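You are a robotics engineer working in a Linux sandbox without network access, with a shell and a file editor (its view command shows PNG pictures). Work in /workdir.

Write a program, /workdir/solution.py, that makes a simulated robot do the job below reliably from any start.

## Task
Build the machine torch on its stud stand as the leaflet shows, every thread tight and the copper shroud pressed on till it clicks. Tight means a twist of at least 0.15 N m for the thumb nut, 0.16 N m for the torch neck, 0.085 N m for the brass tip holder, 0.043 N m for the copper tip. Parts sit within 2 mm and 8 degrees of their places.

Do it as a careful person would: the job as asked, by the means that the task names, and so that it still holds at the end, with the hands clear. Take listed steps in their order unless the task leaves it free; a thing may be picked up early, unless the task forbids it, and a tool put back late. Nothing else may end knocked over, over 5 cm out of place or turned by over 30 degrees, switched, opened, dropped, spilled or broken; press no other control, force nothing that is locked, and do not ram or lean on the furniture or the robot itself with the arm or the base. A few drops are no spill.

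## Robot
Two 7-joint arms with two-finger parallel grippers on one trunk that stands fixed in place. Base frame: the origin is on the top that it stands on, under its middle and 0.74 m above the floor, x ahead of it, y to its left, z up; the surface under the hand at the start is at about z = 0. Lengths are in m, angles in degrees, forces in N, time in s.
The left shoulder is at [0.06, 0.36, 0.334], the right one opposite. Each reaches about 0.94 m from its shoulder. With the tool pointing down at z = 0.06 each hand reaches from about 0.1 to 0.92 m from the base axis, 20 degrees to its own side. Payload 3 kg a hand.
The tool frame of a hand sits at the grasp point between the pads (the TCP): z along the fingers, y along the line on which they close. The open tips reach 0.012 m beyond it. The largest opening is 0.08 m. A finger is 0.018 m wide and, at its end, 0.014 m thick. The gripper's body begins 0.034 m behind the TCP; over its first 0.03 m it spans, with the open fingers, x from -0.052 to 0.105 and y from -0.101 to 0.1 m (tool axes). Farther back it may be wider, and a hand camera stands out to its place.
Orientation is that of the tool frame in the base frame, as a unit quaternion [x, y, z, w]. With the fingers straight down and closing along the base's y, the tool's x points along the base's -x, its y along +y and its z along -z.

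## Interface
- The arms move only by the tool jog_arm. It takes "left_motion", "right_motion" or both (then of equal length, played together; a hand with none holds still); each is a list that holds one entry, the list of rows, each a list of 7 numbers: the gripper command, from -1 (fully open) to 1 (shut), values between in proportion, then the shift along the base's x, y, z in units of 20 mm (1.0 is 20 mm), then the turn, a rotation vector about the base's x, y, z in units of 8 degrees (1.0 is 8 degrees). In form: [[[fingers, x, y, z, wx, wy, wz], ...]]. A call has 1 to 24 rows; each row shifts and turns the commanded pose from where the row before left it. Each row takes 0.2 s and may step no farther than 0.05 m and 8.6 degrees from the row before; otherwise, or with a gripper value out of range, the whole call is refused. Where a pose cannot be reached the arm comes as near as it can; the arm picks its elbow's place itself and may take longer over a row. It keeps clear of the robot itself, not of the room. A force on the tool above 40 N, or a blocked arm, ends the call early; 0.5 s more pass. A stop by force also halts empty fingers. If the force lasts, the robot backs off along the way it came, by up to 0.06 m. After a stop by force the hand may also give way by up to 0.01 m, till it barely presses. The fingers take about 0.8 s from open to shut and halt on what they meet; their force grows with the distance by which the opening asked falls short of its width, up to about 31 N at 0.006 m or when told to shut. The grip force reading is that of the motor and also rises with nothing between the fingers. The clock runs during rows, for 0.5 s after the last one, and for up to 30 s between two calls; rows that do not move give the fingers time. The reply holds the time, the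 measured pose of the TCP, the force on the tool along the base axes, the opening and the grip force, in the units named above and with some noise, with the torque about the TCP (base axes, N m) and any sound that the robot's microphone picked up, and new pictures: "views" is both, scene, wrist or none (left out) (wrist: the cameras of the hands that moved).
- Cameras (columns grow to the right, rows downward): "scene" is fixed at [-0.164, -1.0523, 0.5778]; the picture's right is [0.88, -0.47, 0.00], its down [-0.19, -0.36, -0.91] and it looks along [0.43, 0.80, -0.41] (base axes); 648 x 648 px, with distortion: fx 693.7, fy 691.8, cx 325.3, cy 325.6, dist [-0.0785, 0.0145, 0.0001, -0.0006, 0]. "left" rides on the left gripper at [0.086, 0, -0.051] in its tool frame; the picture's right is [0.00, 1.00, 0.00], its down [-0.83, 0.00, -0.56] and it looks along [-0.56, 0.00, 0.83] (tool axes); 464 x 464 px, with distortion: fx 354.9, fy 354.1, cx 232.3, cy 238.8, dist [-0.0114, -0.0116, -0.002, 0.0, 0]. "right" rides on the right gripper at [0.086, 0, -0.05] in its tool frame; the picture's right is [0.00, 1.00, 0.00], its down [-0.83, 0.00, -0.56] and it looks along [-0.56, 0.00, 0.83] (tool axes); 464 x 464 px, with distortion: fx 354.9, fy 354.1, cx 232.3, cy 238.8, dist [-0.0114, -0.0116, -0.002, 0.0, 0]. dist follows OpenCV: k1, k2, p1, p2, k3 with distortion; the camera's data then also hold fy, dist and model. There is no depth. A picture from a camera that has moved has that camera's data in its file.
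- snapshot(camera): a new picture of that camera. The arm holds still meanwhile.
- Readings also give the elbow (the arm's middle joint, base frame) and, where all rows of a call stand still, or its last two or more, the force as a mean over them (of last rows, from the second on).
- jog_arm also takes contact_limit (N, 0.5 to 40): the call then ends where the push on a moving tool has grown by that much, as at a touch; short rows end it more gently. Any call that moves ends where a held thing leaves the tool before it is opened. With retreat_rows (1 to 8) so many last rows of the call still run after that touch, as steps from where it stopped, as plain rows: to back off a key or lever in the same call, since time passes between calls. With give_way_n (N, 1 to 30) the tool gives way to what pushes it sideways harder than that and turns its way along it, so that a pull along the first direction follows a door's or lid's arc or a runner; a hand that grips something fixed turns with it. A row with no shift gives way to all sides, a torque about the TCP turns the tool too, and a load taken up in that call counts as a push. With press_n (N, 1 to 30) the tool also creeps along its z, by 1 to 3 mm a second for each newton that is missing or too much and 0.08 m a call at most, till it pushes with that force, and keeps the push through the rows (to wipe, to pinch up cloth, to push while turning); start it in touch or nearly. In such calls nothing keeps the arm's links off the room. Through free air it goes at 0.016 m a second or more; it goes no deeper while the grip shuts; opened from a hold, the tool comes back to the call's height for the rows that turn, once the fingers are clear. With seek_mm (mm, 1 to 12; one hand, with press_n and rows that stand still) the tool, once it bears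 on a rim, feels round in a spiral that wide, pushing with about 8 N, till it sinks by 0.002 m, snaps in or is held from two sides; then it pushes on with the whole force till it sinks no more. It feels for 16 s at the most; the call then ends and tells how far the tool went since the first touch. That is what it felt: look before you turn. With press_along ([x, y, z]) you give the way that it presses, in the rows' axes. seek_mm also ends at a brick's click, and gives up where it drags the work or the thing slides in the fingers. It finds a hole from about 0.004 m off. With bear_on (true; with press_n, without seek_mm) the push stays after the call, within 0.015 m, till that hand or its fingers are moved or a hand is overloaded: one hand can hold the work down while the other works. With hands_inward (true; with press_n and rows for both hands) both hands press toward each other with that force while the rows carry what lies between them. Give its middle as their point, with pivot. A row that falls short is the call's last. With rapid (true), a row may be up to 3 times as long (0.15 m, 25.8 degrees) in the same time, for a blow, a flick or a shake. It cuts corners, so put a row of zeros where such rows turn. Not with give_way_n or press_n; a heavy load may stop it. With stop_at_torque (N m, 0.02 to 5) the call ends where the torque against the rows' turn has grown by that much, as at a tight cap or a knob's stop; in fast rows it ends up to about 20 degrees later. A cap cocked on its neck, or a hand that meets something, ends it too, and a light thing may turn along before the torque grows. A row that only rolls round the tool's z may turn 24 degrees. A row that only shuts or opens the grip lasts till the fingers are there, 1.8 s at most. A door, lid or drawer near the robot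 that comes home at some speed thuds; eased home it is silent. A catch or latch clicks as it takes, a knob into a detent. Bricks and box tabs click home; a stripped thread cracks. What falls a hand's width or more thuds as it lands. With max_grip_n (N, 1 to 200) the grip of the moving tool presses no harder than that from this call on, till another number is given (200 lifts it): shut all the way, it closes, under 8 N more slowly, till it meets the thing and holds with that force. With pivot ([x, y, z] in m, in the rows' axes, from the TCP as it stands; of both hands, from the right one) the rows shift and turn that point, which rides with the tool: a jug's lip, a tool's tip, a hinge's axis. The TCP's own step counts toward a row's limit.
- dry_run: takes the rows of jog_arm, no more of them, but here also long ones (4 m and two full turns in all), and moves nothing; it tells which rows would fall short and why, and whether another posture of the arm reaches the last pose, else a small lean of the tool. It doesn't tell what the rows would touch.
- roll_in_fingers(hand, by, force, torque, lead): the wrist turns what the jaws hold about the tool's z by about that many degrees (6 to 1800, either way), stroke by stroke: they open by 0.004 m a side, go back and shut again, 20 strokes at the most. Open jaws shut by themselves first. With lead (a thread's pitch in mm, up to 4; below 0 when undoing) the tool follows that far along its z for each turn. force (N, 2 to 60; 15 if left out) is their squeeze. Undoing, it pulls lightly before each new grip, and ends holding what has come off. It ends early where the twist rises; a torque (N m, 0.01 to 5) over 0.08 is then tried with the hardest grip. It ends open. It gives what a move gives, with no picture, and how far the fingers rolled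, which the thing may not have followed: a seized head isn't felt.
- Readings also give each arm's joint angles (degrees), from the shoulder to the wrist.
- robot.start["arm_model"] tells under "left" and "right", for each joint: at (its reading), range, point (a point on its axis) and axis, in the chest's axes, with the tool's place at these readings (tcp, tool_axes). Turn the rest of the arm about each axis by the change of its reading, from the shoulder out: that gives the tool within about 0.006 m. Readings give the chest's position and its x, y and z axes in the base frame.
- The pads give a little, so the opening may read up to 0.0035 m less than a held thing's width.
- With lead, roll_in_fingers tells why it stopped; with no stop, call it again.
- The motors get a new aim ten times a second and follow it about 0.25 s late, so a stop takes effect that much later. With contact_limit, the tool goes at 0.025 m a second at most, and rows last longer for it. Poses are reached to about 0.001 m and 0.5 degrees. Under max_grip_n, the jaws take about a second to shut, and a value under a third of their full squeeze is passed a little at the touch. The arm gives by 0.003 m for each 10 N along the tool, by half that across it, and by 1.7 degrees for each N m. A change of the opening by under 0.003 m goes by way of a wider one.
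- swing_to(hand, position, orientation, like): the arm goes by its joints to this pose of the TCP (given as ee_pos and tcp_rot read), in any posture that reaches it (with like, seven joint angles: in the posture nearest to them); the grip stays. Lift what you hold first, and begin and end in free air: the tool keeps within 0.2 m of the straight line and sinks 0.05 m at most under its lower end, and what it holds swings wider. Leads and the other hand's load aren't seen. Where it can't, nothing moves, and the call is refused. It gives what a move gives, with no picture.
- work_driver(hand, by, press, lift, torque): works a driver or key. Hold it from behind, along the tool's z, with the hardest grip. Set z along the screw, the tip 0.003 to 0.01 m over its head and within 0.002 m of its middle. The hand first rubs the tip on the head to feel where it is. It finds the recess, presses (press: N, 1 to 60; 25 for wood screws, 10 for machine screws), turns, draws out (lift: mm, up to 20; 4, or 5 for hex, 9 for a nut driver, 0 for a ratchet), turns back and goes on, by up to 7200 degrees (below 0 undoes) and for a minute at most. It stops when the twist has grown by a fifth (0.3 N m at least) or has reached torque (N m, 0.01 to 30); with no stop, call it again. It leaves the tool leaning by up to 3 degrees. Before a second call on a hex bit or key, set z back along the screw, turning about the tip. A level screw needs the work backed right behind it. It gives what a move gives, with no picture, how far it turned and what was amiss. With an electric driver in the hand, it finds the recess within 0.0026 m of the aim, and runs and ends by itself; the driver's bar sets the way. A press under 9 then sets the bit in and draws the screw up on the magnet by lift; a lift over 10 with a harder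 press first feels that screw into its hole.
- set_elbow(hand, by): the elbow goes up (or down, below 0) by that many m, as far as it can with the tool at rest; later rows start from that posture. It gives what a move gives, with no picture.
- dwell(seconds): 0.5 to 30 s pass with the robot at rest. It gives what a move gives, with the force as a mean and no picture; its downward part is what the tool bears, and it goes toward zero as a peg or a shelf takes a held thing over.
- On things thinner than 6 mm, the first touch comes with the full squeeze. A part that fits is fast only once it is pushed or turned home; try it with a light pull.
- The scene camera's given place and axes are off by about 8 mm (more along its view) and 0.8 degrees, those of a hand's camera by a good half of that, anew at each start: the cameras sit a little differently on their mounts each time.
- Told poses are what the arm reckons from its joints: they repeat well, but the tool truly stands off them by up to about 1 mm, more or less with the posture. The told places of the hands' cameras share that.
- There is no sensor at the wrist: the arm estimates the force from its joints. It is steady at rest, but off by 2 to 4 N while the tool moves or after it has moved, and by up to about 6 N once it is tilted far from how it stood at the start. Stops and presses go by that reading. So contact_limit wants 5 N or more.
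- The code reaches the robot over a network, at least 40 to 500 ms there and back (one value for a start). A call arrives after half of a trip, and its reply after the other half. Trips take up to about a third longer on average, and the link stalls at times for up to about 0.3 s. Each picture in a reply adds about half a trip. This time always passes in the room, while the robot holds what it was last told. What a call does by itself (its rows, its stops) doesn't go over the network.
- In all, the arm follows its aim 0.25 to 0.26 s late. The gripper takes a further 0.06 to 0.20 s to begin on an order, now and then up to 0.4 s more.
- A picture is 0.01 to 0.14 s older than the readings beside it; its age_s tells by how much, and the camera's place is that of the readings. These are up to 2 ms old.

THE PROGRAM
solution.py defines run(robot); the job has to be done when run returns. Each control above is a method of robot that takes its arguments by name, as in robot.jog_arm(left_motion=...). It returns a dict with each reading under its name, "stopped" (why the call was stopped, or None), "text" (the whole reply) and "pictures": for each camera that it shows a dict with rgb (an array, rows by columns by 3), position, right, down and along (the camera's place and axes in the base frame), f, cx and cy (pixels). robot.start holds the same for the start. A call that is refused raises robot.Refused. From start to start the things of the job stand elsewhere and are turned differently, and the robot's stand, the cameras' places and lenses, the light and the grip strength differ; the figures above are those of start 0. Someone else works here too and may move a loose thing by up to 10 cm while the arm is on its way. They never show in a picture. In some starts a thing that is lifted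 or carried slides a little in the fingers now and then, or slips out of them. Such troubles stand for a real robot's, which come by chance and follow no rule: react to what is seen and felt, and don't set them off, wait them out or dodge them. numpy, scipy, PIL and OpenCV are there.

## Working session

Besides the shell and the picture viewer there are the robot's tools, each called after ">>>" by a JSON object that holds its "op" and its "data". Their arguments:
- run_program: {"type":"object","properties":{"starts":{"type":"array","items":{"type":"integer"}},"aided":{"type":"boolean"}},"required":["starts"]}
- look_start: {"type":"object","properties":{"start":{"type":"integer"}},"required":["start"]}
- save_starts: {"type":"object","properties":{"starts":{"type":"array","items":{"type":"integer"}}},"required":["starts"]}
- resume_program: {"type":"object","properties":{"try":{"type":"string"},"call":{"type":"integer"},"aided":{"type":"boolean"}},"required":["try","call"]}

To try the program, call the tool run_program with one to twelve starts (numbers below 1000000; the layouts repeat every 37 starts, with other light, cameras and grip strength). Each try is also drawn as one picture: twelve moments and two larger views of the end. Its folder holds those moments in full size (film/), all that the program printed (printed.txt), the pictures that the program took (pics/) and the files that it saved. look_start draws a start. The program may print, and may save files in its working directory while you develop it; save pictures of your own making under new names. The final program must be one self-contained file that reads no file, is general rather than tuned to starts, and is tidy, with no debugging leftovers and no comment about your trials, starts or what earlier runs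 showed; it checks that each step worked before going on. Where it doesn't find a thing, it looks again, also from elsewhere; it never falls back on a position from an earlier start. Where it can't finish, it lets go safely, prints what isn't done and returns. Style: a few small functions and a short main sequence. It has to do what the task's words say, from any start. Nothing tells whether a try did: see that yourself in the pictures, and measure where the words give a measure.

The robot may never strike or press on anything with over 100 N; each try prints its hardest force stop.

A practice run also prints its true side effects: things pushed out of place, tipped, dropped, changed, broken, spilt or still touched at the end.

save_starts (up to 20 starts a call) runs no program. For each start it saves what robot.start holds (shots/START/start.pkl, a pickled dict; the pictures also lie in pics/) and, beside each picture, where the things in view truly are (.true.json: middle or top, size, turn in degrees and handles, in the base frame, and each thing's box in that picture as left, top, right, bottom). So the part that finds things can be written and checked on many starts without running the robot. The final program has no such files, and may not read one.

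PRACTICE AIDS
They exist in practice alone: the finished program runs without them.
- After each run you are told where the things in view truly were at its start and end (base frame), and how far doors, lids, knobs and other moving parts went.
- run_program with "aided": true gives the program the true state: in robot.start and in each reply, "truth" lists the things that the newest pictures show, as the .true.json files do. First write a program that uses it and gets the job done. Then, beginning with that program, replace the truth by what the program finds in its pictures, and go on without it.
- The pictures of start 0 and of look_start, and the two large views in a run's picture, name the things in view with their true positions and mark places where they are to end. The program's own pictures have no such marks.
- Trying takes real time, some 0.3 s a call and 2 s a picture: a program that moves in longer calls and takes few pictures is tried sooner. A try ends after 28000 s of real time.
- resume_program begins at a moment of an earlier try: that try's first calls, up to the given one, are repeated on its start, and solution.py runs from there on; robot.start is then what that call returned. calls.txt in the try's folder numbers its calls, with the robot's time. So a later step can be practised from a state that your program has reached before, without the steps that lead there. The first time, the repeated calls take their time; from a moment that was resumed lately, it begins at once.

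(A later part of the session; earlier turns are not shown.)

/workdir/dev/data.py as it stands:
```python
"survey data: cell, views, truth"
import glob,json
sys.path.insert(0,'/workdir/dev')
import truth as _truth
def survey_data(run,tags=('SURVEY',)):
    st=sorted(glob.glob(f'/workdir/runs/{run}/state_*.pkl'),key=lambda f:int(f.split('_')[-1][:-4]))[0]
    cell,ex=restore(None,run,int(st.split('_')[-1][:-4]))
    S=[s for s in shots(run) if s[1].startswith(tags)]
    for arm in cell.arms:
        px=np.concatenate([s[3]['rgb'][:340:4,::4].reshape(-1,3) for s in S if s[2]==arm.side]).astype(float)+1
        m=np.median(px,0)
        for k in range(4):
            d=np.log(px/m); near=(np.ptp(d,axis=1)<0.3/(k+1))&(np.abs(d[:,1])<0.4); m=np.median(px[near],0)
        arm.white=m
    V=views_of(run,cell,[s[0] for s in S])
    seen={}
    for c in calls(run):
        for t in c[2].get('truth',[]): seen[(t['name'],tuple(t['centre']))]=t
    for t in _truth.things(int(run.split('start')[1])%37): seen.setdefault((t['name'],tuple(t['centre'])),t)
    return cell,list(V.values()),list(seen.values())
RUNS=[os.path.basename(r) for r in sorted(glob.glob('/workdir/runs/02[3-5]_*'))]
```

```bash
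cd /workdir; cat src/g_work.py; cat dev/main.py dev/harness.py
```

```text
# ------------------------------------------------------------------ handling

STILL = [[1, 0, 0, 0, 0, 0, 0]] * 2   # rows in which a hand that holds something stands still


@dataclass
class Place:
    """Where a part is to go: its seats, how far above them it begins to go on and ends, and the thing under them."""
    seats: np.ndarray
    entry: float = 0.0
    base: Thing = None


def squeeze(kind):
    return 31 if kind in PLATES + LONG_PARTS else 16 if kind == "insulator ring" else 25


def home_in(arm, thing, hold, others):
    """From the standoff, measures the part on the way in, and brings the open fingers round it."""
    level = angle(thing.axis, UP) % 90 < 0.1 or angle(thing.axis, UP) % 90 > 89.9
    spread = (1.5, 1.5, 1) + (0.001 if level else 1.5,) * 2 + (3,)
    known = replace(thing)
    arm.slide(backed(thing.T @ hold, STANDOFF))
    views = look_across(arm)
    for back in (STANDOFF, 0.03):
        if back < STANDOFF:
            arm.slide(backed(thing.T @ hold, back))
        views.append(look(arm))
        seen = track(known, views, spread, others)
        note('   home_in', round(seen.score, 2), round(rate(seen, views[-1:], others), 2), ((seen.middle - known.middle) * 1000).round(1), turn_of(seen.T[:3, :3] @ known.T[:3, :3].T).round(1))
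        if rate(seen, views[-1:], others) < LIKELY * min(1, views[-1].outline(seen, others)[-1] / 0.6):
            raise Mishap(f"the {thing.kind} is not where it was")
        thing.T = seen.T
    arm.slide(backed(thing.T @ hold, 0.012), contact_limit=10)
    arm.slide(thing.T @ hold, contact_limit=8)
    if apart(arm.T, thing.T @ hold)[0] > 2 * MM:
        raise Mishap(f"the fingers do not get round the {thing.kind}")
    return views


def grip(arm, thing, width):
    """Shuts the fingers on the part, which is the arm's load from then on."""
    arm.set_fingers(0, max_grip_n=squeeze(thing.kind))
    if not width - 3.5 * MM < arm.gap < width + 2.5 * MM:
        arm.set_fingers(opening_for(thing.kind))
        raise Mishap(f"the fingers did not shut on the {thing.kind}")
    arm.load = Thing(thing.kind, inv(arm.T) @ thing.T)


def check_grip(arm, view):
    """Measures how the load sits in the fingers. One view cannot tell all: a slip is taken to go up or down."""
    known, pads = arm.carried[0], arm.T @ pose([0, 0, 6 * MM])
    x, _, z = 0.2 + 3 * np.abs(pads[2, :3])
    yaw, others = 0.001 if known.shape.round else 0.5, arm.cell.around(known)
    seen = track(known, [view], (x, 0.5, z, 0.5, 8, yaw), others, pads)
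    slip = np.abs((apply(seen.T, known.shape.corners) - apply(known.T, known.shape.corners)) @ pads[:3, [0, 2]]).max()
    note('   check_grip', round(seen.score, 2), round(slip * 1000, 1), ((seen.middle - known.middle) @ pads[:3, :3] * 1000).round(1), (turn_of(seen.T[:3, :3] @ known.T[:3, :3].T) @ pads[:3, :3]).round(1))
    if seen.score < LIKELY * min(1, view.outline(seen, others)[-1] / 0.6):
        raise Mishap(f"the {known.kind} has shifted in the fingers")
    if slip < 1.8 * MM:
        seen = fit(known, [view], (0.03, 0.4, 0.03, 0.05, 0.1, yaw), others, pads)
    arm.load.T = inv(arm.T) @ seen.T


def lift(arm):
    """Raises the load till it is clear of what it stood on or between."""
    cell, held = arm.cell, arm.carried[0]
    rises = np.arange(0.015, 0.13, 0.005)
    gaps = cell.distance(apply(held.T, held.shape.skin) + rises[:, None, None] * UP).min(1)
    arm.slide(shifted(arm.T, rises[np.argmax(gaps > 0.012)] * UP), speed=0.4)
    arm.back_off(0.03)
    check_grip(arm, look(arm))


def let_go(arm):
    """Opens the fingers and draws the hand back. Gives the part that it held."""
    thing, arm.load = arm.carried[0], None
    arm.set_fingers(opening_for(thing.kind))
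    arm.back_off(0.015, speed=0.3)
    arm.back_off(0.045)
    return thing


def pick(cell, thing, plan):
    _, arm, posture, thing.T, hold = plan
    note('PICK', thing.kind, arm.side, round(plan[0], 1), hold["pitch"], (hold["T"][:3, 3] * 1000).round(1), round(float(tilt_of(thing.T @ hold["T"]))))
    arm.other.make_room(thing.middle)
    arm.set_fingers(opening_for(thing.kind))
    if not arm.travel(posture):
        raise Mishap(f"the hand finds no way to the {thing.kind}")
    home_in(arm, thing, hold["T"], cell.around(thing))
    grip(arm, thing, hold["width"])
    cell.things.remove(thing)
    lift(arm)
    return arm


def hand_over(giver, seats):
    """Passes the load to the other hand, which takes it so that it can go on the seats."""
    taker, kind = giver.other, giver.load.kind
    taker.set_fingers(opening_for(kind))
    for (giver_q, taker_q, giver.load.T, hold), _ in zip(plan_handover(giver, seats), range(6)):
        note('HANDOVER', giver_q.round(), taker_q.round(), hold["pitch"], (hold["T"][:3, 3] * 1000).round(1))
        taker.make_room(giver.chain.forward(giver_q)[0][0, :3, 3])
        if giver.travel(giver_q) and taker.travel(taker_q):
            break
    else:
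        raise Mishap(f"the hands find no way to pass the {kind} on")
    check_grip(giver, look(giver))
    thing = giver.carried[0]
    home_in(taker, thing, hold["T"], [])
    grip(taker, thing, hold["width"])
    let_go(giver)
    taker.back_off(0.03)
    giver.make_room(seats[0, :3, 3])
    check_grip(taker, look(taker))
    return taker


def aim(arm, place, seat):
    """Brings the load over the seat, measuring both by the camera. Gives the seat as this hand sees it."""
    cell, base, seen = arm.cell, place.base, seat
    high = clear_height(cell, seat, arm.load.kind)
    arm.slide(lookout(seat @ inv(arm.load.T), high))
    views = look_across(arm) if base else []
    for heights in ([high, place.entry + 0.006], [place.entry + 0.003]):
        views.append(look(arm))
        check_grip(arm, views[-1])
        if base:
            found = track(base, views, (1.2, 1.2, 0.8, 0.001, 0.001, 0.001 if base.shape.round else 0.5), cell.around(base))
            note('   aim', len(views), round(found.score, 2), ((found.middle - base.middle) * 1000).round(1), turn_of(found.T[:3, :3] @ base.T[:3, :3].T).round(2))
            seen = found.T @ inv(base.T) @ seat
        for height in heights:
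            arm.slide(shifted(seen, height * UP) @ inv(arm.load.T))
    return seen


def lower(arm, seat, entry):
    """Lowers the load till it meets something; if that is a rim, feels for the hole. Tells whether it is down."""
    def height():
        return arm.carried[0].T[2, 3] - seat[2, 3]

    enough = np.clip(entry / 2, 1.7 * MM, 3 * MM) if entry else 4 * MM
    arm.slide(shifted(seat, -2.5 * MM * UP) @ inv(arm.load.T), speed=0.08, contact_limit=6)
    note('   lower', round(height() * 1000, 1), 'of', round(entry * 1000, 1), ((arm.carried[0].T[:2, 3] - seat[:2, 3]) * 1000).round(1))
    for _ in range(2 if entry else 0):
        if height() > enough:
            arm.jog(STILL, press_n=8, seek_mm=3, press_along=[0, 0, -1])
            check_grip(arm, look(arm))
            note('   sought', round(height() * 1000, 1), ((arm.carried[0].T[:2, 3] - seat[:2, 3]) * 1000).round(1))
            if angle(arm.carried[0].axis, seat[:3, 2]) > 6:
                return False
        if enough < height() < entry - 3 * MM:
            arm.slide(shifted(arm.T, -(height() + 2 * MM) * UP), speed=0.08, contact_limit=12)
            note('   lower', round(height() * 1000, 1))
    return height() < enough


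def put(arm, place):
    """Brings the load onto its place, by way of the other hand if need be. Gives the arm that holds it, and the seat."""
    ways = ways_to_put(arm, arm.load, place.seats)
    if not ways:
        arm = hand_over(arm, place.seats)
        ways = ways_to_put(arm, arm.load, place.seats)
    arm.other.make_room(place.seats[0, :3, 3])
    seat = next((seat for posture, seat in ways if arm.travel(posture)), None)
    if seat is None:
        raise Mishap(f"the hand finds no way to set the {arm.load.kind} down")
    note('PUT', arm.load.kind, arm.side, arm.q.round())
    for _ in range(3):
        seen = aim(arm, place, seat)
        if lower(arm, seen, place.entry):
            return arm, seen
        rise = clear_height(arm.cell, seat, arm.load.kind) + seat[2, 3] - arm.carried[0].T[2, 3]
        arm.slide(shifted(arm.T, rise * UP), speed=0.3)
    raise Mishap(f"the {arm.load.kind} does not go on")


def blockers(cell, thing, seats):
    """The loose parts that keep this one from going to the seats, and else a plan to pick it."""
    found = in_the_way(cell, thing, -MM) + ([] if seats is None else in_the_way(cell, Thing(thing.kind, seats[0]), 4 * MM))
    found = [other for other in found if other is not thing]
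    plan = None if found else plan_pick(cell, thing, seats, [thing])
    if found or plan:
        return found, plan
    places = np.array([thing.middle] + ([] if seats is None else [seats[0, :3, 3]]))
    near = sorted((other for other in cell.loose if other is not thing),
                  key=lambda other: other.distance(places, 0.2).min() - other.box[1][2] / 2)
    for count in (1, 2, 4):
        if plan_pick(cell, thing, seats, [thing] + near[:count]):
            return near[:count][::-1], None
    raise Mishap(f"the hands have no room for the {thing.kind}")


def fetch(cell, thing, seats=None, waiting=()):
    """Takes the part up for the seats, after setting aside what is in its way. Gives the arm that holds it."""
    for _ in range(5):
        inspect(cell, thing)
        found, plan = blockers(cell, thing, seats)
        if plan:
            return pick(cell, thing, plan)
        found = [other for other in found if other not in waiting]
        if not found:
            break
        note('ASIDE', found[0].kind, found[0].middle.round(3))
        put_away(fetch(cell, found[0], None, (*waiting, thing)))
    raise Mishap(f"the {thing.kind} is shut in")


def put_away(arm):
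    """Sets the load down on a free spot, level if the hand can do that."""
    cell, kind = arm.cell, arm.load.kind
    hanging = Thing(kind, pose(arm.T[:3, 3], DOWN) @ arm.load.T)
    for resting in (levelled(hanging), hanging):
        seats = free_seats(cell, resting)
        arm.other.make_room(seats[0, :3, 3])
        for posture, seat in ways_to_put(arm, arm.load, seats):
            if arm.travel(posture):
                arm.slide(shifted(seat, 0.012 * UP) @ inv(arm.load.T), speed=0.5, contact_limit=8)
                lower(arm, seat, 0)
                cell.things.append(replace(let_go(arm), score=LIKELY))
                return
    raise Mishap(f"the {arm.side} hand finds no place to lay the {kind} down")

RESUME=None
_run=run; _persist=persist; _Cell=Cell
def persist(cell,job,*a):
    if RESUME and not a and len(cell.built)>1: return
    if a and STEPS.index(a[0])<len(cell.built)-1: return
    checkpoint(cell,job.__name__+' '+(a[0].kind if a else '')+f' cpu={_tm.process_time():.0f}')
    if not a:
        for t in cell.things: note('  THING',t.kind,round(t.score,2),(t.middle*1000).round(1),round(angle(t.axis,UP)))
    return _persist(cell,job,*a)
def run(robot):
    global get_bearings
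    robot=Logged(robot,RESUME[1] if RESUME else 0)
    if RESUME:
        old=restore(robot,*RESUME)[0]
        def get_bearings(cell):
            cell.__dict__.update(old.__dict__)
            for a in cell.arms: a.cell=cell
        Cell.__init__=lambda s,r:None
    try: _run(robot)
    except Exception: note('CRASH',_tb.format_exc()); raise
    note('END',f'cpu={_tm.process_time():.0f}')

# ---- development harness
import pickle as _pk, time as _tm, os as _os, sys as _sys, traceback as _tb
np.set_printoptions(precision=4,suppress=True,linewidth=220)
class Logged:
    def __init__(s,robot,n=0):
        s._r=robot; s.Refused=robot.Refused; s.start=robot.start; s.n=n; s.t0=_tm.time(); s.f=open('calls.pkl','wb'); s.txt=open('log.txt','w',buffering=1)
        _pk.dump(('start',{},dict(robot.start),n),s.f); globals()['note']=s.note
    def note(s,*a): print(*a,file=s.txt)
    def __getattr__(s,name):
        fn=getattr(s._r,name)
        def call(**kw):
            short={k:(f'{len(v[0])}x{np.round(v[0][0],3).tolist()}' if k.endswith('motion') else np.round(v,3).tolist() if isinstance(v,(list,float)) else v) for k,v in kw.items() if k!='orientation'}
            if name=='swing_to': short=kw['hand']+str(np.round(kw['like']).astype(int).tolist())
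            try: r=fn(**kw)
            except s.Refused as e:
                s.note(f'#- {name} {short} REFUSED {e}'); raise
            s.n+=1
            _pk.dump((name,kw,dict(r),s.n),s.f); s.f.flush()
            h=kw.get('hand') or ('left' if 'left_motion' in kw else 'right' if 'right_motion' in kw else None)
            o=''
            if h and name!='dry_run' or name=='dwell':
                for h in ([h] if h else ['left','right']):
                    o+=f" p={r.get(h+'_ee_pos')} F={r.get(h+'_wrist_force')} M={r.get(h+'_moment')} g={r.get(h+'_finger_gap')} {r.get(h+'_grasp_force')}N"
            extra={k:v for k,v in r.items() if k not in('text','pictures','truth','time_s','stopped','arm_model','taken') and not k.startswith(('left_','right_','chest','left joints','right joints','stopped in'))}
            more=[l for l in r['text'].split('\n') if l.strip() and not l.startswith(('time_s','left_','right_','chest','stopped in','left joints','right joints')) and l.split(':')[0] not in extra] if name!='snapshot' else ''
            s.note(f"#{s.n} t={r.get('time_s')} rt={_tm.time()-s.t0:.0f} {name} {short}{o} {('STOP '+str(r['stopped']).split('; the commanded')[0].replace('the force on the tool changed by as much as was asked','TOUCH').replace('stopped in row ','')) if r['stopped'] else ''} {extra or ''} {more or ''}")
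            return r
        return call
import copyreg as _cr
class _P(_pk.Pickler):
    def persistent_id(s,o):
        if isinstance(o,Logged): return 'robot'
        if isinstance(o,type) and globals().get(o.__name__) is o and o.__module__==Cell.__module__: return o.__name__
    def reducer_override(s,o):
        if not isinstance(o,(type,Logged)) and globals().get(type(o).__name__) is type(o) and type(o).__module__==Cell.__module__: return (_cr._reconstructor,(type(o),object,None),o.__dict__)
        return NotImplemented
def checkpoint(cell,name,**extra):
    with open(f'state_{cell.robot.n}.pkl','wb') as f: _P(f).dump((cell,extra))
    cell.robot.note('CHECKPOINT',name,cell.robot.n)
def restore(robot,run,n):
    class U(_pk.Unpickler):
        def persistent_load(s,k): return robot if k=='robot' else globals()[k]
    return U(open(f'/workdir/runs/{run}/state_{n}.pkl','rb')).load()
def note(*a): pass
```

```bash
cd /workdir; cat src/h_build.py; cat dev/fake.py dev/why.py dev/replay.py
```

```text
# ------------------------------------------------------------------ the torch

@dataclass(frozen=True)
class Thread:
    start: float   # the height in mm at which the part rests on it, not yet turned
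    pitch: float
    tight: float   # N m
    grip: float    # N; the fingers slip before the thread can come to harm
    tool: float    # the height of the tool over the part's bottom, in mm


@dataclass(frozen=True)
class Step:
    """A part, what it is aimed by, and the heights in mm at which its bottom begins to go on and ends."""
    kind: str
    base: str
    entry: float
    seat: float
    x: float = 0
    y: float = 0
    thread: Thread = None

    def pose(self, cell, height=None):
        return cell.built[0].T @ pose(np.array([self.x, self.y, self.seat if height is None else height]) * MM)

    def place(self, cell):
        end = self.seat if self.thread is None else self.thread.start
        turns = pose(R=turn(UP, np.arange(0, 360, 15))) if self.kind == "brass tip holder" else symmetries(self.kind)
        base = next((thing for thing in cell.built if thing.kind == self.base), None)
        return Place(self.pose(cell, end) @ turns, (self.entry - end) * MM, base)


STEPS = [
    Step("insulating plate", "stand", 84.7, 21.9),
    Step("spring housing", "stand", 84.7, 29.8),
    *[Step("die spring", "spring housing", 45.8, 34, x, y) for x, y in POCKETS],
    Step("neck plate", "stand", 84.7, 46),
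    *[Step("thumb nut", "neck plate", 84.7, 67.8, x, 0, Thread(74.3, 1.0, 0.15, 31, 17.5)) for x in STUDS],
    Step("torch neck", "neck plate", 83.5, 72.1, thread=Thread(78.4, 2.0, 0.16, 26, 66)),
    Step("insulator ring", "torch neck", 156, 140.2),
    Step("brass tip holder", "torch neck", 156, 148.7, thread=Thread(152.9, 1.25, 0.085, 26, 20)),
    Step("gas diffuser", "brass tip holder", 172.7, 148.8),
    Step("copper tip", "torch neck", 172.7, 166, thread=Thread(169.4, 1.0, 0.043, 26, 21)),
    Step("copper shroud", "torch neck", 195, 139.8),
]
STROKE = 240   # degrees that the wrist turns in one go


def roll(arm, degrees, pitch=0.0, **options):
    """Turns the tool about its own axis, clockwise for degrees above 0, following a thread of that pitch."""
    n, z = max(1, math.ceil(abs(degrees) / 24)), arm.aim[:3, 2]
    row = [1 - arm.opening / 0.04, *(z * pitch * MM * degrees / 360 / n / 0.02).tolist(), *(z * degrees / n / 8).tolist()]
    return arm.jog([row] * n, **options)


def felt_twist(arm, count=1):
    replies = [arm.set_fingers(arm.opening) for _ in range(count)]
    return float(np.mean([reply[arm.side + "_moment"][2] for reply in replies]))


class Screwing:
    """Screws a part home that rests on its thread, stroke by stroke, watching it go down."""

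    def __init__(self, cell, part, step):
        self.cell, self.part, self.step, self.thread = cell, part, step, step.thread
        self.arm = max(cell.arms, key=lambda arm: np.linalg.norm(part.middle - arm.foot))
        self.hold = pose([0, 0, self.thread.tool * MM], DOWN)
        self.others = cell.around(part)
        self.start = self.seat = None

    @property
    def height(self):
        return self.part.T[2, 3] - self.seat

    def come_down(self):
        """Brings the open hand round the part, with the wrist wound back."""
        arm, part = self.arm, self.part
        arm.other.make_room(part.middle)
        arm.set_fingers(opening_for(part.kind))
        poses = part.T @ symmetries(part.kind)
        index, Q = arm.chain.postures(backed(poses @ self.hold, STANDOFF), ELBOWS[:1] + [10, 0, -15, 0, 0, 0, 0])
        k = np.argmin(np.abs(arm.chain.wound(Q) - 42))
        if not arm.travel(Q[k]):
            raise Mishap(f"the hand finds no way to the {part.kind}")
        part.T = poses[index[k]]
        views = home_in(arm, part, self.hold, self.others)
        base = self.step.place(self.cell).base
        seen = track(base, views, (1.2, 1.2, 1, 0.001, 0.001, 0.5), self.cell.around(base))
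        self.start, self.seat = arm.T, self.step.seat * MM + seen.T[2, 3] - base.T[2, 3]
        note('   come_down', arm.q.round(), 'height', round(self.height * 1000, 2), 'base', round(seen.score, 2), ((seen.middle - base.middle) * 1000).round(1))

    def wind_back(self):
        """Opens the fingers, turns back, measures the part, and gets ready to grip it again. Gives the degrees turned."""
        arm, part = self.arm, self.part
        arm.set_fingers(opening_for(part.kind))
        turned = (turn_of(arm.T[:3, :3] @ self.start[:3, :3].T) @ self.start[:3, 2] + 60) % 360 - 60
        roll(arm, -turned)
        yaw = 0.001 if part.shape.round else 20
        seen = track(part, [look(arm)], (0.15, 0.15, 1.2, 0.001, 0.001, yaw), self.others)
        part.T = min(seen.T @ symmetries(part.kind), key=lambda T: apart(T @ self.hold, self.start)[1] + 1000 * (
            arm.chain.wound(arm.q) + turn_of((T @ self.hold)[:3, :3] @ arm.T[:3, :3].T) @ arm.T[:3, 2] < 5))
        note('   stroke', round(turned), 'height', round(self.height * 1000, 2), round(seen.score, 2), arm.q.round())
        if seen.score < LIKELY:
            raise Mishap(f"the {part.kind} has come off its thread")
        if abs(arm.q[2]) > 45:
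            arm.back_off(STANDOFF)
            self.come_down()
        else:
            arm.slide(part.T @ self.hold)
        return turned

    def run_down(self):
        idle = 0
        while idle < 3:
            before = self.height
            self.arm.set_fingers(0, max_grip_n=14)
            pressing = {"press_n": 5} if idle else {}
            roll(self.arm, STROKE, self.thread.pitch, stop_at_torque=0.15, **pressing)
            self.wind_back()
            stalled = before - self.height < 0.4 * self.thread.pitch * MM * STROKE / 360
            if self.height < 1.5 * MM and stalled:
                return
            idle = idle + 1 if stalled else 0
        raise Mishap(f"the {self.part.kind} does not run down its thread")

    def tighten(self):
        """Turns on in small steps till the twist, felt as what falls away on letting go, is well over the least."""
        arm, goal = self.arm, 1.3 * self.thread.tight + 0.025
        for _ in range(3):
            free = felt_twist(arm)
            arm.set_fingers(0, max_grip_n=self.thread.grip)
            for _ in range(STROKE // 5):
                moment = roll(arm, 5, self.thread.pitch)[arm.side + "_moment"][2]
                if moment - free > goal:
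                    held = felt_twist(arm, 3)
                    arm.set_fingers(opening_for(self.part.kind))
                    free = felt_twist(arm, 3)
                    note('   twist', round(held - free, 3), 'goal', round(goal, 3))
                    if held - free > goal:
                        return
                    arm.set_fingers(0)
            self.wind_back()
        raise Mishap(f"the {self.part.kind} does not get tight")

    def finish(self):
        self.come_down()
        self.run_down()
        self.tighten()
        self.arm.back_off(0.015, speed=0.3)
        self.arm.back_off(0.045)
        seat = self.step.pose(self.cell)
        self.part.T = pose(seat[:3, 3], track(self.part, [look(self.arm)], (0.3, 0.3, 0.5, 0.001, 0.001, 20), self.others).T[:3, :3])


def press_home(arm, since):
    """Presses the shroud on till it clicks."""
    for force in (12, 25):
        arm.jog(STILL * 2, press_n=force, press_along=[0, 0, -1])
        if any("snap" in sound or "click" in sound for sound in arm.cell.sounds[since:]):
            return
    raise Mishap("the copper shroud does not click")


def check_placed(cell, part, views):
    """Makes sure that the part is at its place, by the views at hand or else from two other sides."""
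    others = cell.around(part)
    for closer in [False] * bool(views) + [True]:
        views = views_round(cell, part.middle, 0.145 + part.shape.size) if closer else views
        seen = track(part, views, (0.4 + closer, 0.4 + closer, 3, 2, 2, 1), others)
        sights = [(view, view.unexplained(others)) for view in views]
        rival = settle_on(part.kind, climb(part.kind, part.middle, sights, others), views, others)
        note('   in place', round(seen.score, 2), ((seen.middle - part.middle) * 1000).round(1), round(angle(seen.axis, part.axis), 1), 'rival', round(rival.score, 2), ((rival.middle - part.middle) * 1000).round(1), round(angle(rival.axis, UP)))
        seen = rival if rival.score > 1.15 * seen.score else seen
        slant = math.sin(math.radians(angle(seen.axis, part.axis)))
        if seen.score > LIKELY and np.linalg.norm(seen.middle - part.middle) < 2.5 * MM and slant < 0.12:
            return
    cell.in_work, cell.last_seen = None, part.middle * [1, 1, 0]
    part.T, part.score = seen.T, seen.score
    if seen.score < SURE:
        cell.things.remove(part)
    raise Mishap(f"the {part.kind} is not in its place")


def set_in(cell, step):
    """Fetches the step's part and leaves it on its place. Gives the arm that did it."""
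    place, since = step.place(cell), len(cell.sounds)
    arm, seat = put(fetch(cell, find(cell, step.kind), place.seats), place)
    if step.kind == "copper shroud":
        press_home(arm, since)
    let_go(arm)
    cell.in_work = Thing(step.kind, seat if seat[2, 2] > 0 else seat @ symmetries(step.kind)[-1])
    cell.things.append(cell.in_work)
    return arm


def mount(cell, step):
    """Does one step of the leaflet. After a mishap it goes on with a part that is on already."""
    views = [] if cell.in_work else [look(set_in(cell, step))]
    part = cell.in_work
    check_placed(cell, part, views)
    if step.thread:
        Screwing(cell, part, step).finish()
    part.T[:3, 3], cell.in_work = step.pose(cell)[:3, 3], None
    cell.built.append(part)


def recover(cell):
    """Gets both hands empty and into free air."""
    for arm in cell.arms:
        if arm.load is None and arm.margin(arm.q)[0] < 0:
            arm.set_fingers(max(arm.gap + 6 * MM, arm.opening))
            arm.back_off(0.06)
    for arm in cell.arms:
        if arm.load is not None:
            put_away(arm)


def persist(cell, job, *arguments):
    """Does the job, with new tries after mishaps."""
    for cell.mishaps in range(8):
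        try:
            if cell.mishaps:
                recover(cell)
            return job(cell, *arguments)
        except Mishap as mishap:
            print("trying again:", mishap)
            note('MISHAP', mishap)
    raise Failed("too many mishaps")


def shut_in_later(cell, thing):
    """Whether the loose part would be much harder to get at beside what is built before it."""
    if cell.built[0].distance(thing.middle[None], 0.2)[0] > 0.11:
        return False
    steps = STEPS[:max(i for i, step in enumerate(STEPS) if step.kind == thing.kind) + 1]
    seats, loose, things = steps[-1].place(cell).seats, cell.loose, cell.things
    now = plan_pick(cell, thing, seats, loose)
    cell.things = things + [Thing(step.kind, step.pose(cell)) for step in steps[:-1]]
    later = plan_pick(cell, thing, seats, loose)
    cell.things = things
    return now is not None and (later is None or later[0] > now[0] + 5)


def clear_the_stand(cell):
    """Sets aside the parts that stand too near the stand."""
    for thing in sorted(cell.loose, key=lambda thing: -thing.box[1][2]):
        if thing in cell.things and shut_in_later(cell, thing):
            note('ASIDE', thing.kind, thing.middle.round(3))
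            put_away(fetch(cell, thing))


def get_bearings(cell):
    """Finds the leaflet, the stand, the boards and the parts, keeping high over the table till then."""
    clutter = Thing("clutter", pose([0.3, 0, 0]))
    cell.things = [clutter, Thing("leaflet's strip", pose([0.57, 0, 0]))]
    leaflet = read_leaflet(cell)
    cell.things = [clutter, leaflet]
    known, views = [leaflet] + [Thing("robot's foot", pose(arm.foot)) for arm in cell.arms], []
    for offset in (0, 0.08):
        if any(lacking(kind, known) for kind in FIXTURES + PARTS):
            views += survey(cell, offset)
            take_stock(views, known)
    cell.things, cell.built = known, [thing for thing in known if thing.kind == "stand"]
    if not cell.built:
        raise Failed("the stand is not in sight")


def stand_clear(cell):
    """Takes both hands, empty, away from the work."""
    try:
        recover(cell)
        for arm in cell.arms:
            arm.make_room(cell.built[0].middle if cell.built else 0.4 * X)
    except (Failed, Mishap) as failure:
        print("the hands may not be clear:", failure)


def run(robot):
    cell = Cell(robot)
    try:
        get_bearings(cell)
        persist(cell, clear_the_stand)
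        for step in STEPS:
            persist(cell, mount, step)
        print("the torch is built")
    except Failed as failure:
        print(f"stopped: {failure}. Not done:", ", ".join(step.kind for step in STEPS[max(0, len(cell.built) - 1):]))
    stand_clear(cell)
exec(open('/workdir/dev/off.py').read()); exec(open('/workdir/dev/data.py').read())
import traceback
VERB=os.environ.get('V')
LOG=[]
def note(*a):
    s=' '.join(str(x) for x in a)
    if VERB and not s.startswith('   '): print(f'[{time.process_time()-T0:.0f}]',s,flush=True)
    LOG.append(a)
import builtins
def print(*a,**k):
    if a[0]!='trying again:': builtins.print(*a,**k)
class FakeRobot:
    class Refused(Exception): pass
    def __init__(s,cell): s.cell=cell; s.width=0; s.n=0; s.swings=0
    def out(s,arm,q,gap=None):
        T=arm.chain.forward(q)[0][0]; r={arm.side+'_joint angles':q,arm.side+'_ee_pos':T[:3,3],arm.side+'_tcp_rot':Rotation.from_matrix(T[:3,:3]).as_quat(),'stopped':None,'text':'',arm.side+'_moment':[0,0,0]}
        if gap is not None: r[arm.side+'_finger_gap']=gap
        s.n+=1; return r
    def swing_to(s,hand,position,like,orientation):
        s.swings+=1; return s.out([a for a in s.cell.arms if a.side==hand][0],np.array(like))
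    def jog_arm(s,left_motion=None,right_motion=None,**o):
        arm=s.cell.arms[left_motion is None]; T=arm.aim; q=arm.q
        for r in (left_motion or right_motion)[0]:
            T=nudged(T,np.r_[np.array(r[1:4])*0.02,np.radians(np.array(r[4:])*8)])
            Q,ok=arm.chain.solve(T[None],q[None],5); q=Q[0]
        if not ok[0]: note('SHORT',arm.side,q.round(),sys._getframe(3).f_code.co_name,sys._getframe(4).f_code.co_name)
        g=arm.robot_gap(q)[0]
        if g<0.011 and sys._getframe(4).f_code.co_name not in('home_in','grip','let_go') and not all(a.T[2,3]>0.1 and np.linalg.norm(a.T[:3,3]-a.other.T[:3,3])<0.15 for a in s.cell.arms): note('GUARD',round(g*1000),sys._getframe(4).f_code.co_name)
        return {**s.out(arm,q,max(0.04*(1-r[0]),s.width if r[0]>0.99 else 0)),'heard':'snap','text':'' if ok[0] else 'out of reach'}
class FV:
    def outline(s,*a): return [1]
def look(arm): return FV()
def refresh(*a): pass
def track(t,*a): return Thing(t.kind,t.T.copy(),1)
fit=track
def rate(*a): return 1
def check_placed(*a): pass
_grip=grip
def grip(arm,thing,width): arm.cell.robot.width=width; _grip(arm,thing,width)
def lower(arm,seat,entry): arm.slide(seat@inv(arm.load.T)); return True
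def _rd(s): roll(s.arm,240); s.wind_back()
Screwing.run_down=_rd; Screwing.tighten=lambda s:None
def survey(*a): return []
def load_layout(st):
    run=[r for r in RUNS if r.endswith('start'+st)][0]
    n=sorted(int(f.split('_')[-1][:-4]) for f in glob.glob(f'/workdir/runs/{run}/state_*.pkl'))[0]
    old,_=restore(None,run,n); R=type('R',(),{'start':old.readings}); cell=Cell(R); cell.robot=FakeRobot(cell)
    K,TR=pickle.load(open(f'/workdir/known/{st}.pkl','rb')); cell.things=[Thing(*k) for k in K]
    for t in cell.things:
        if 'holder' in t.kind: t.T=t.T@pose(R=turn(UP,30))
    FIX={'9':('thumb nut',0,[0.35,-0.246,0]),'11':('thumb nut',1,[0.407,-0.267,0]),'19':('thumb nut',1,[0.464,-0.204,0]),'15':('insulator ring',None,[0.184,-0.554,0]),'23':('die spring',3,None)}
    if st in FIX:
        k,i,p=FIX[st]
        if i is not None: t=[t for t in cell.things if t.kind==k][i]; cell.things.remove(t)
        cell.things.append(Thing(k,pose(p if p else t.middle*[1,1,0]+[0,0,0.012]),0.5))
    if st=='23': cell.things.append(Thing('plate board',pose([0.345,0.46,0],turn(UP,-90))))
    if st=='34': t=[t for t in cell.things if t.kind=='thumb nut'][1]; t.T=pose([0.408,-0.009,0.0])
    cell.built=[t for t in cell.things if t.kind=='stand']
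    return cell
if __name__!='x' and not os.environ.get('NORUN'):
  for st in sys.argv[1].split(','):
    cell=load_layout(st); T0=time.process_time(); LOG.clear(); res='ok'
    import builtins
    try:
        persist(cell,clear_the_stand)
        for step in STEPS: persist(cell,mount,step)
    except Failed as e: res=f'FAILED {step.kind if len(cell.built)>1 else ""} {e}'
    except Exception: traceback.print_exc(); res='CRASH'
    ev=[]
    for a in LOG:
        if a[0]=='PICK' and (a[3]>7 or a[4]): ev.append(f'{a[1].split()[-1]}:{a[3]}/p{a[4]:.0f}/t{a[6]}')
        elif a[0] in('ASIDE',): ev.append('ASIDE-'+a[1].split()[-1])
        elif a[0]=='MISHAP' and str(a[1]) not in ev: ev.append(str(a[1]))
        elif a[0]=='HANDOVER': ev.append('HO')
        elif a[0] in('SHORT','GUARD'): ev.append(' '.join(map(str,a)))
    print(st,res,f'{time.process_time()-T0:.0f}s calls {cell.robot.n} swings {cell.robot.swings}',' '.join(ev),flush=True)
import os; os.environ['NORUN']='1'
exec(open('/workdir/dev/fake.py').read())
def topmap(cell,px=0.0022):
    xs,ys=np.arange(0.62,-0.06,-px),np.arange(0.66,-0.66,-px); im=np.full((len(xs),len(ys),3),200,'uint8')
    C={'blue':(150,90,40),'red':(0,0,220),'copper':(40,90,190),'brass':(40,170,190),'yellow':(0,230,255),'steel':(150,140,140),'white':(255,255,255),'black':(30,30,30)}
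    L=[(apply(t.T,s.corners),s) for t in cell.things for s in t.shape.solids]
    for P,s in sorted(L,key=lambda a:a[0][:,2].max()):
        xy=np.column_stack([(0.66-P[:,1])/px,(0.62-P[:,0])/px]).round().astype(np.int32); h=cv2.convexHull(xy)
        cv2.fillConvexPoly(im,h,C[s.colour]); cv2.polylines(im,[h],True,(0,0,0),1)
    return im
def advance(cell,n):
    "pretend the first n steps are done"
    for step in STEPS[:n]:
        t=max([t for t in cell.loose if t.kind==step.kind],key=lambda t:t.score); t.T=step.pose(cell); cell.built.append(t)
def why(cell,thing,seats):
    kind=thing.kind; poses=thing.T@symmetries(kind); skip=[thing]
    print(kind,(thing.middle*1000).round(),'tilt',round(angle(thing.axis,UP)),'r',[round(np.linalg.norm((thing.middle-a.foot)[:2]),3) for a in cell.arms],'bottom',round(thing.box[0][2]*1000,1))
    o=holds(kind)[(tilt_of(poses[:,None]@holds(kind)['T'])<50).any(0)]
    d=placing_holds(cell,kind,o,seats,skip) if seats is not None else o
    print(' options',len(o),'direct',len(d),np.unique(d['pitch']),'takers',len(taking_holds(cell,kind,seats,skip)) if seats is not None else '')
    for name,oo in (('direct',d),('any',o)):
        tools=(poses[:,None]@oo['T']).reshape(-1,4,4); ok=(tilt_of(tools)<=50)&(apply(tools,[[-0.009,0,0.012],[0.009,0,0.012]])[...,2].min(1)>=0)
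        tools=tools[ok]
        if not len(tools): print('  ',name,'none'); continue
        room=np.isfinite(hand_room(cell,tools,opening_for(kind),skip)); tools=tools[room]
        s=f'  {name}: tilt ok {ok.sum()} room {room.sum()}'
        tools=tools[::1+len(tools)//600]
        for a in cell.arms:
            if len(tools):
                i,Q=a.chain.postures(tools); w=a.ways_in(tools,backed(tools,STANDOFF),opening_for(kind))[0]
                g=a.robot_gap(Q,opening_for(kind),a.other.rest(thing.middle)).max()*1000 if len(Q) else 0
                s+=f' | {a.side} ik {len(set(i))} gap {g:.0f} ways {len(set(w))}'
        print(s)
"replay(run, upto): runs the run's own code on its recorded replies; gives the frames at that call"
import sys,pickle,time,os,glob,types; sys.path.insert(0,'/workdir/dev')
from load import *
__name__='<run_path>'
sys.modules['<run_path>']=types.ModuleType('x')
RUN=sys.argv[1]; RUN=os.path.basename(glob.glob(f'/workdir/runs/{RUN}*')[0])
_p=f'/workdir/runs/{RUN}/solution.py' if os.path.exists(f'/workdir/runs/{RUN}/solution.py') and not os.environ.get('NEW') else '/workdir/solution.py'
exec(compile(open(_p).read(),_p,'exec'))
exec(open('/workdir/dev/viz.py').read())
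class Halt(BaseException): pass
CALLS={c[3]:c for c in calls(RUN)}
REF={}
_n=0
for l in open(f'/workdir/runs/{RUN}/log.txt'):
    m=re.match(r'#(\d+) ',l)
    if m: _n=int(m.group(1))
    elif l.startswith('#- '): REF[_n]=REF.get(_n,0)+1
class Tape:
    class Refused(Exception): pass
    def __init__(s,n,upto): s.n=n; s.upto=upto; s.ref=dict(REF)
    def note(s,*a): pass
    def __getattr__(s,name):
        def call(**kw):
            if s.n>=s.upto:
                f=sys._getframe(1); F={}
                while f: F.setdefault(f.f_code.co_name,dict(f.f_locals)); f=f.f_back
                raise Halt(F)
            if s.ref.get(s.n): s.ref[s.n]-=1; raise s.Refused('x')
            s.n+=1; c=CALLS[s.n]; assert c[0]==name,(s.n,c[0],name); return c[2]
        return call
def replay(upto):
    n=max(k for k in (int(f.split('_')[-1][:-4]) for f in glob.glob(f'/workdir/runs/{RUN}/state_*.pkl')) if k<upto)
    cell,_=restore(Tape(n,upto),RUN,n)
    try:
        if len(cell.built)==1: _persist(cell,clear_the_stand)
        for step in STEPS[len(cell.built)-1:]: _persist(cell,mount,step)
    except Halt as h: return cell,h.args[0]
    except Failed as e: return cell,{}
def truth(n,kind=''):
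    return [(t['name'],np.array(t['centre'])*1000) for t in CALLS[n][2].get('truth',[]) if kind in t['name']]
```

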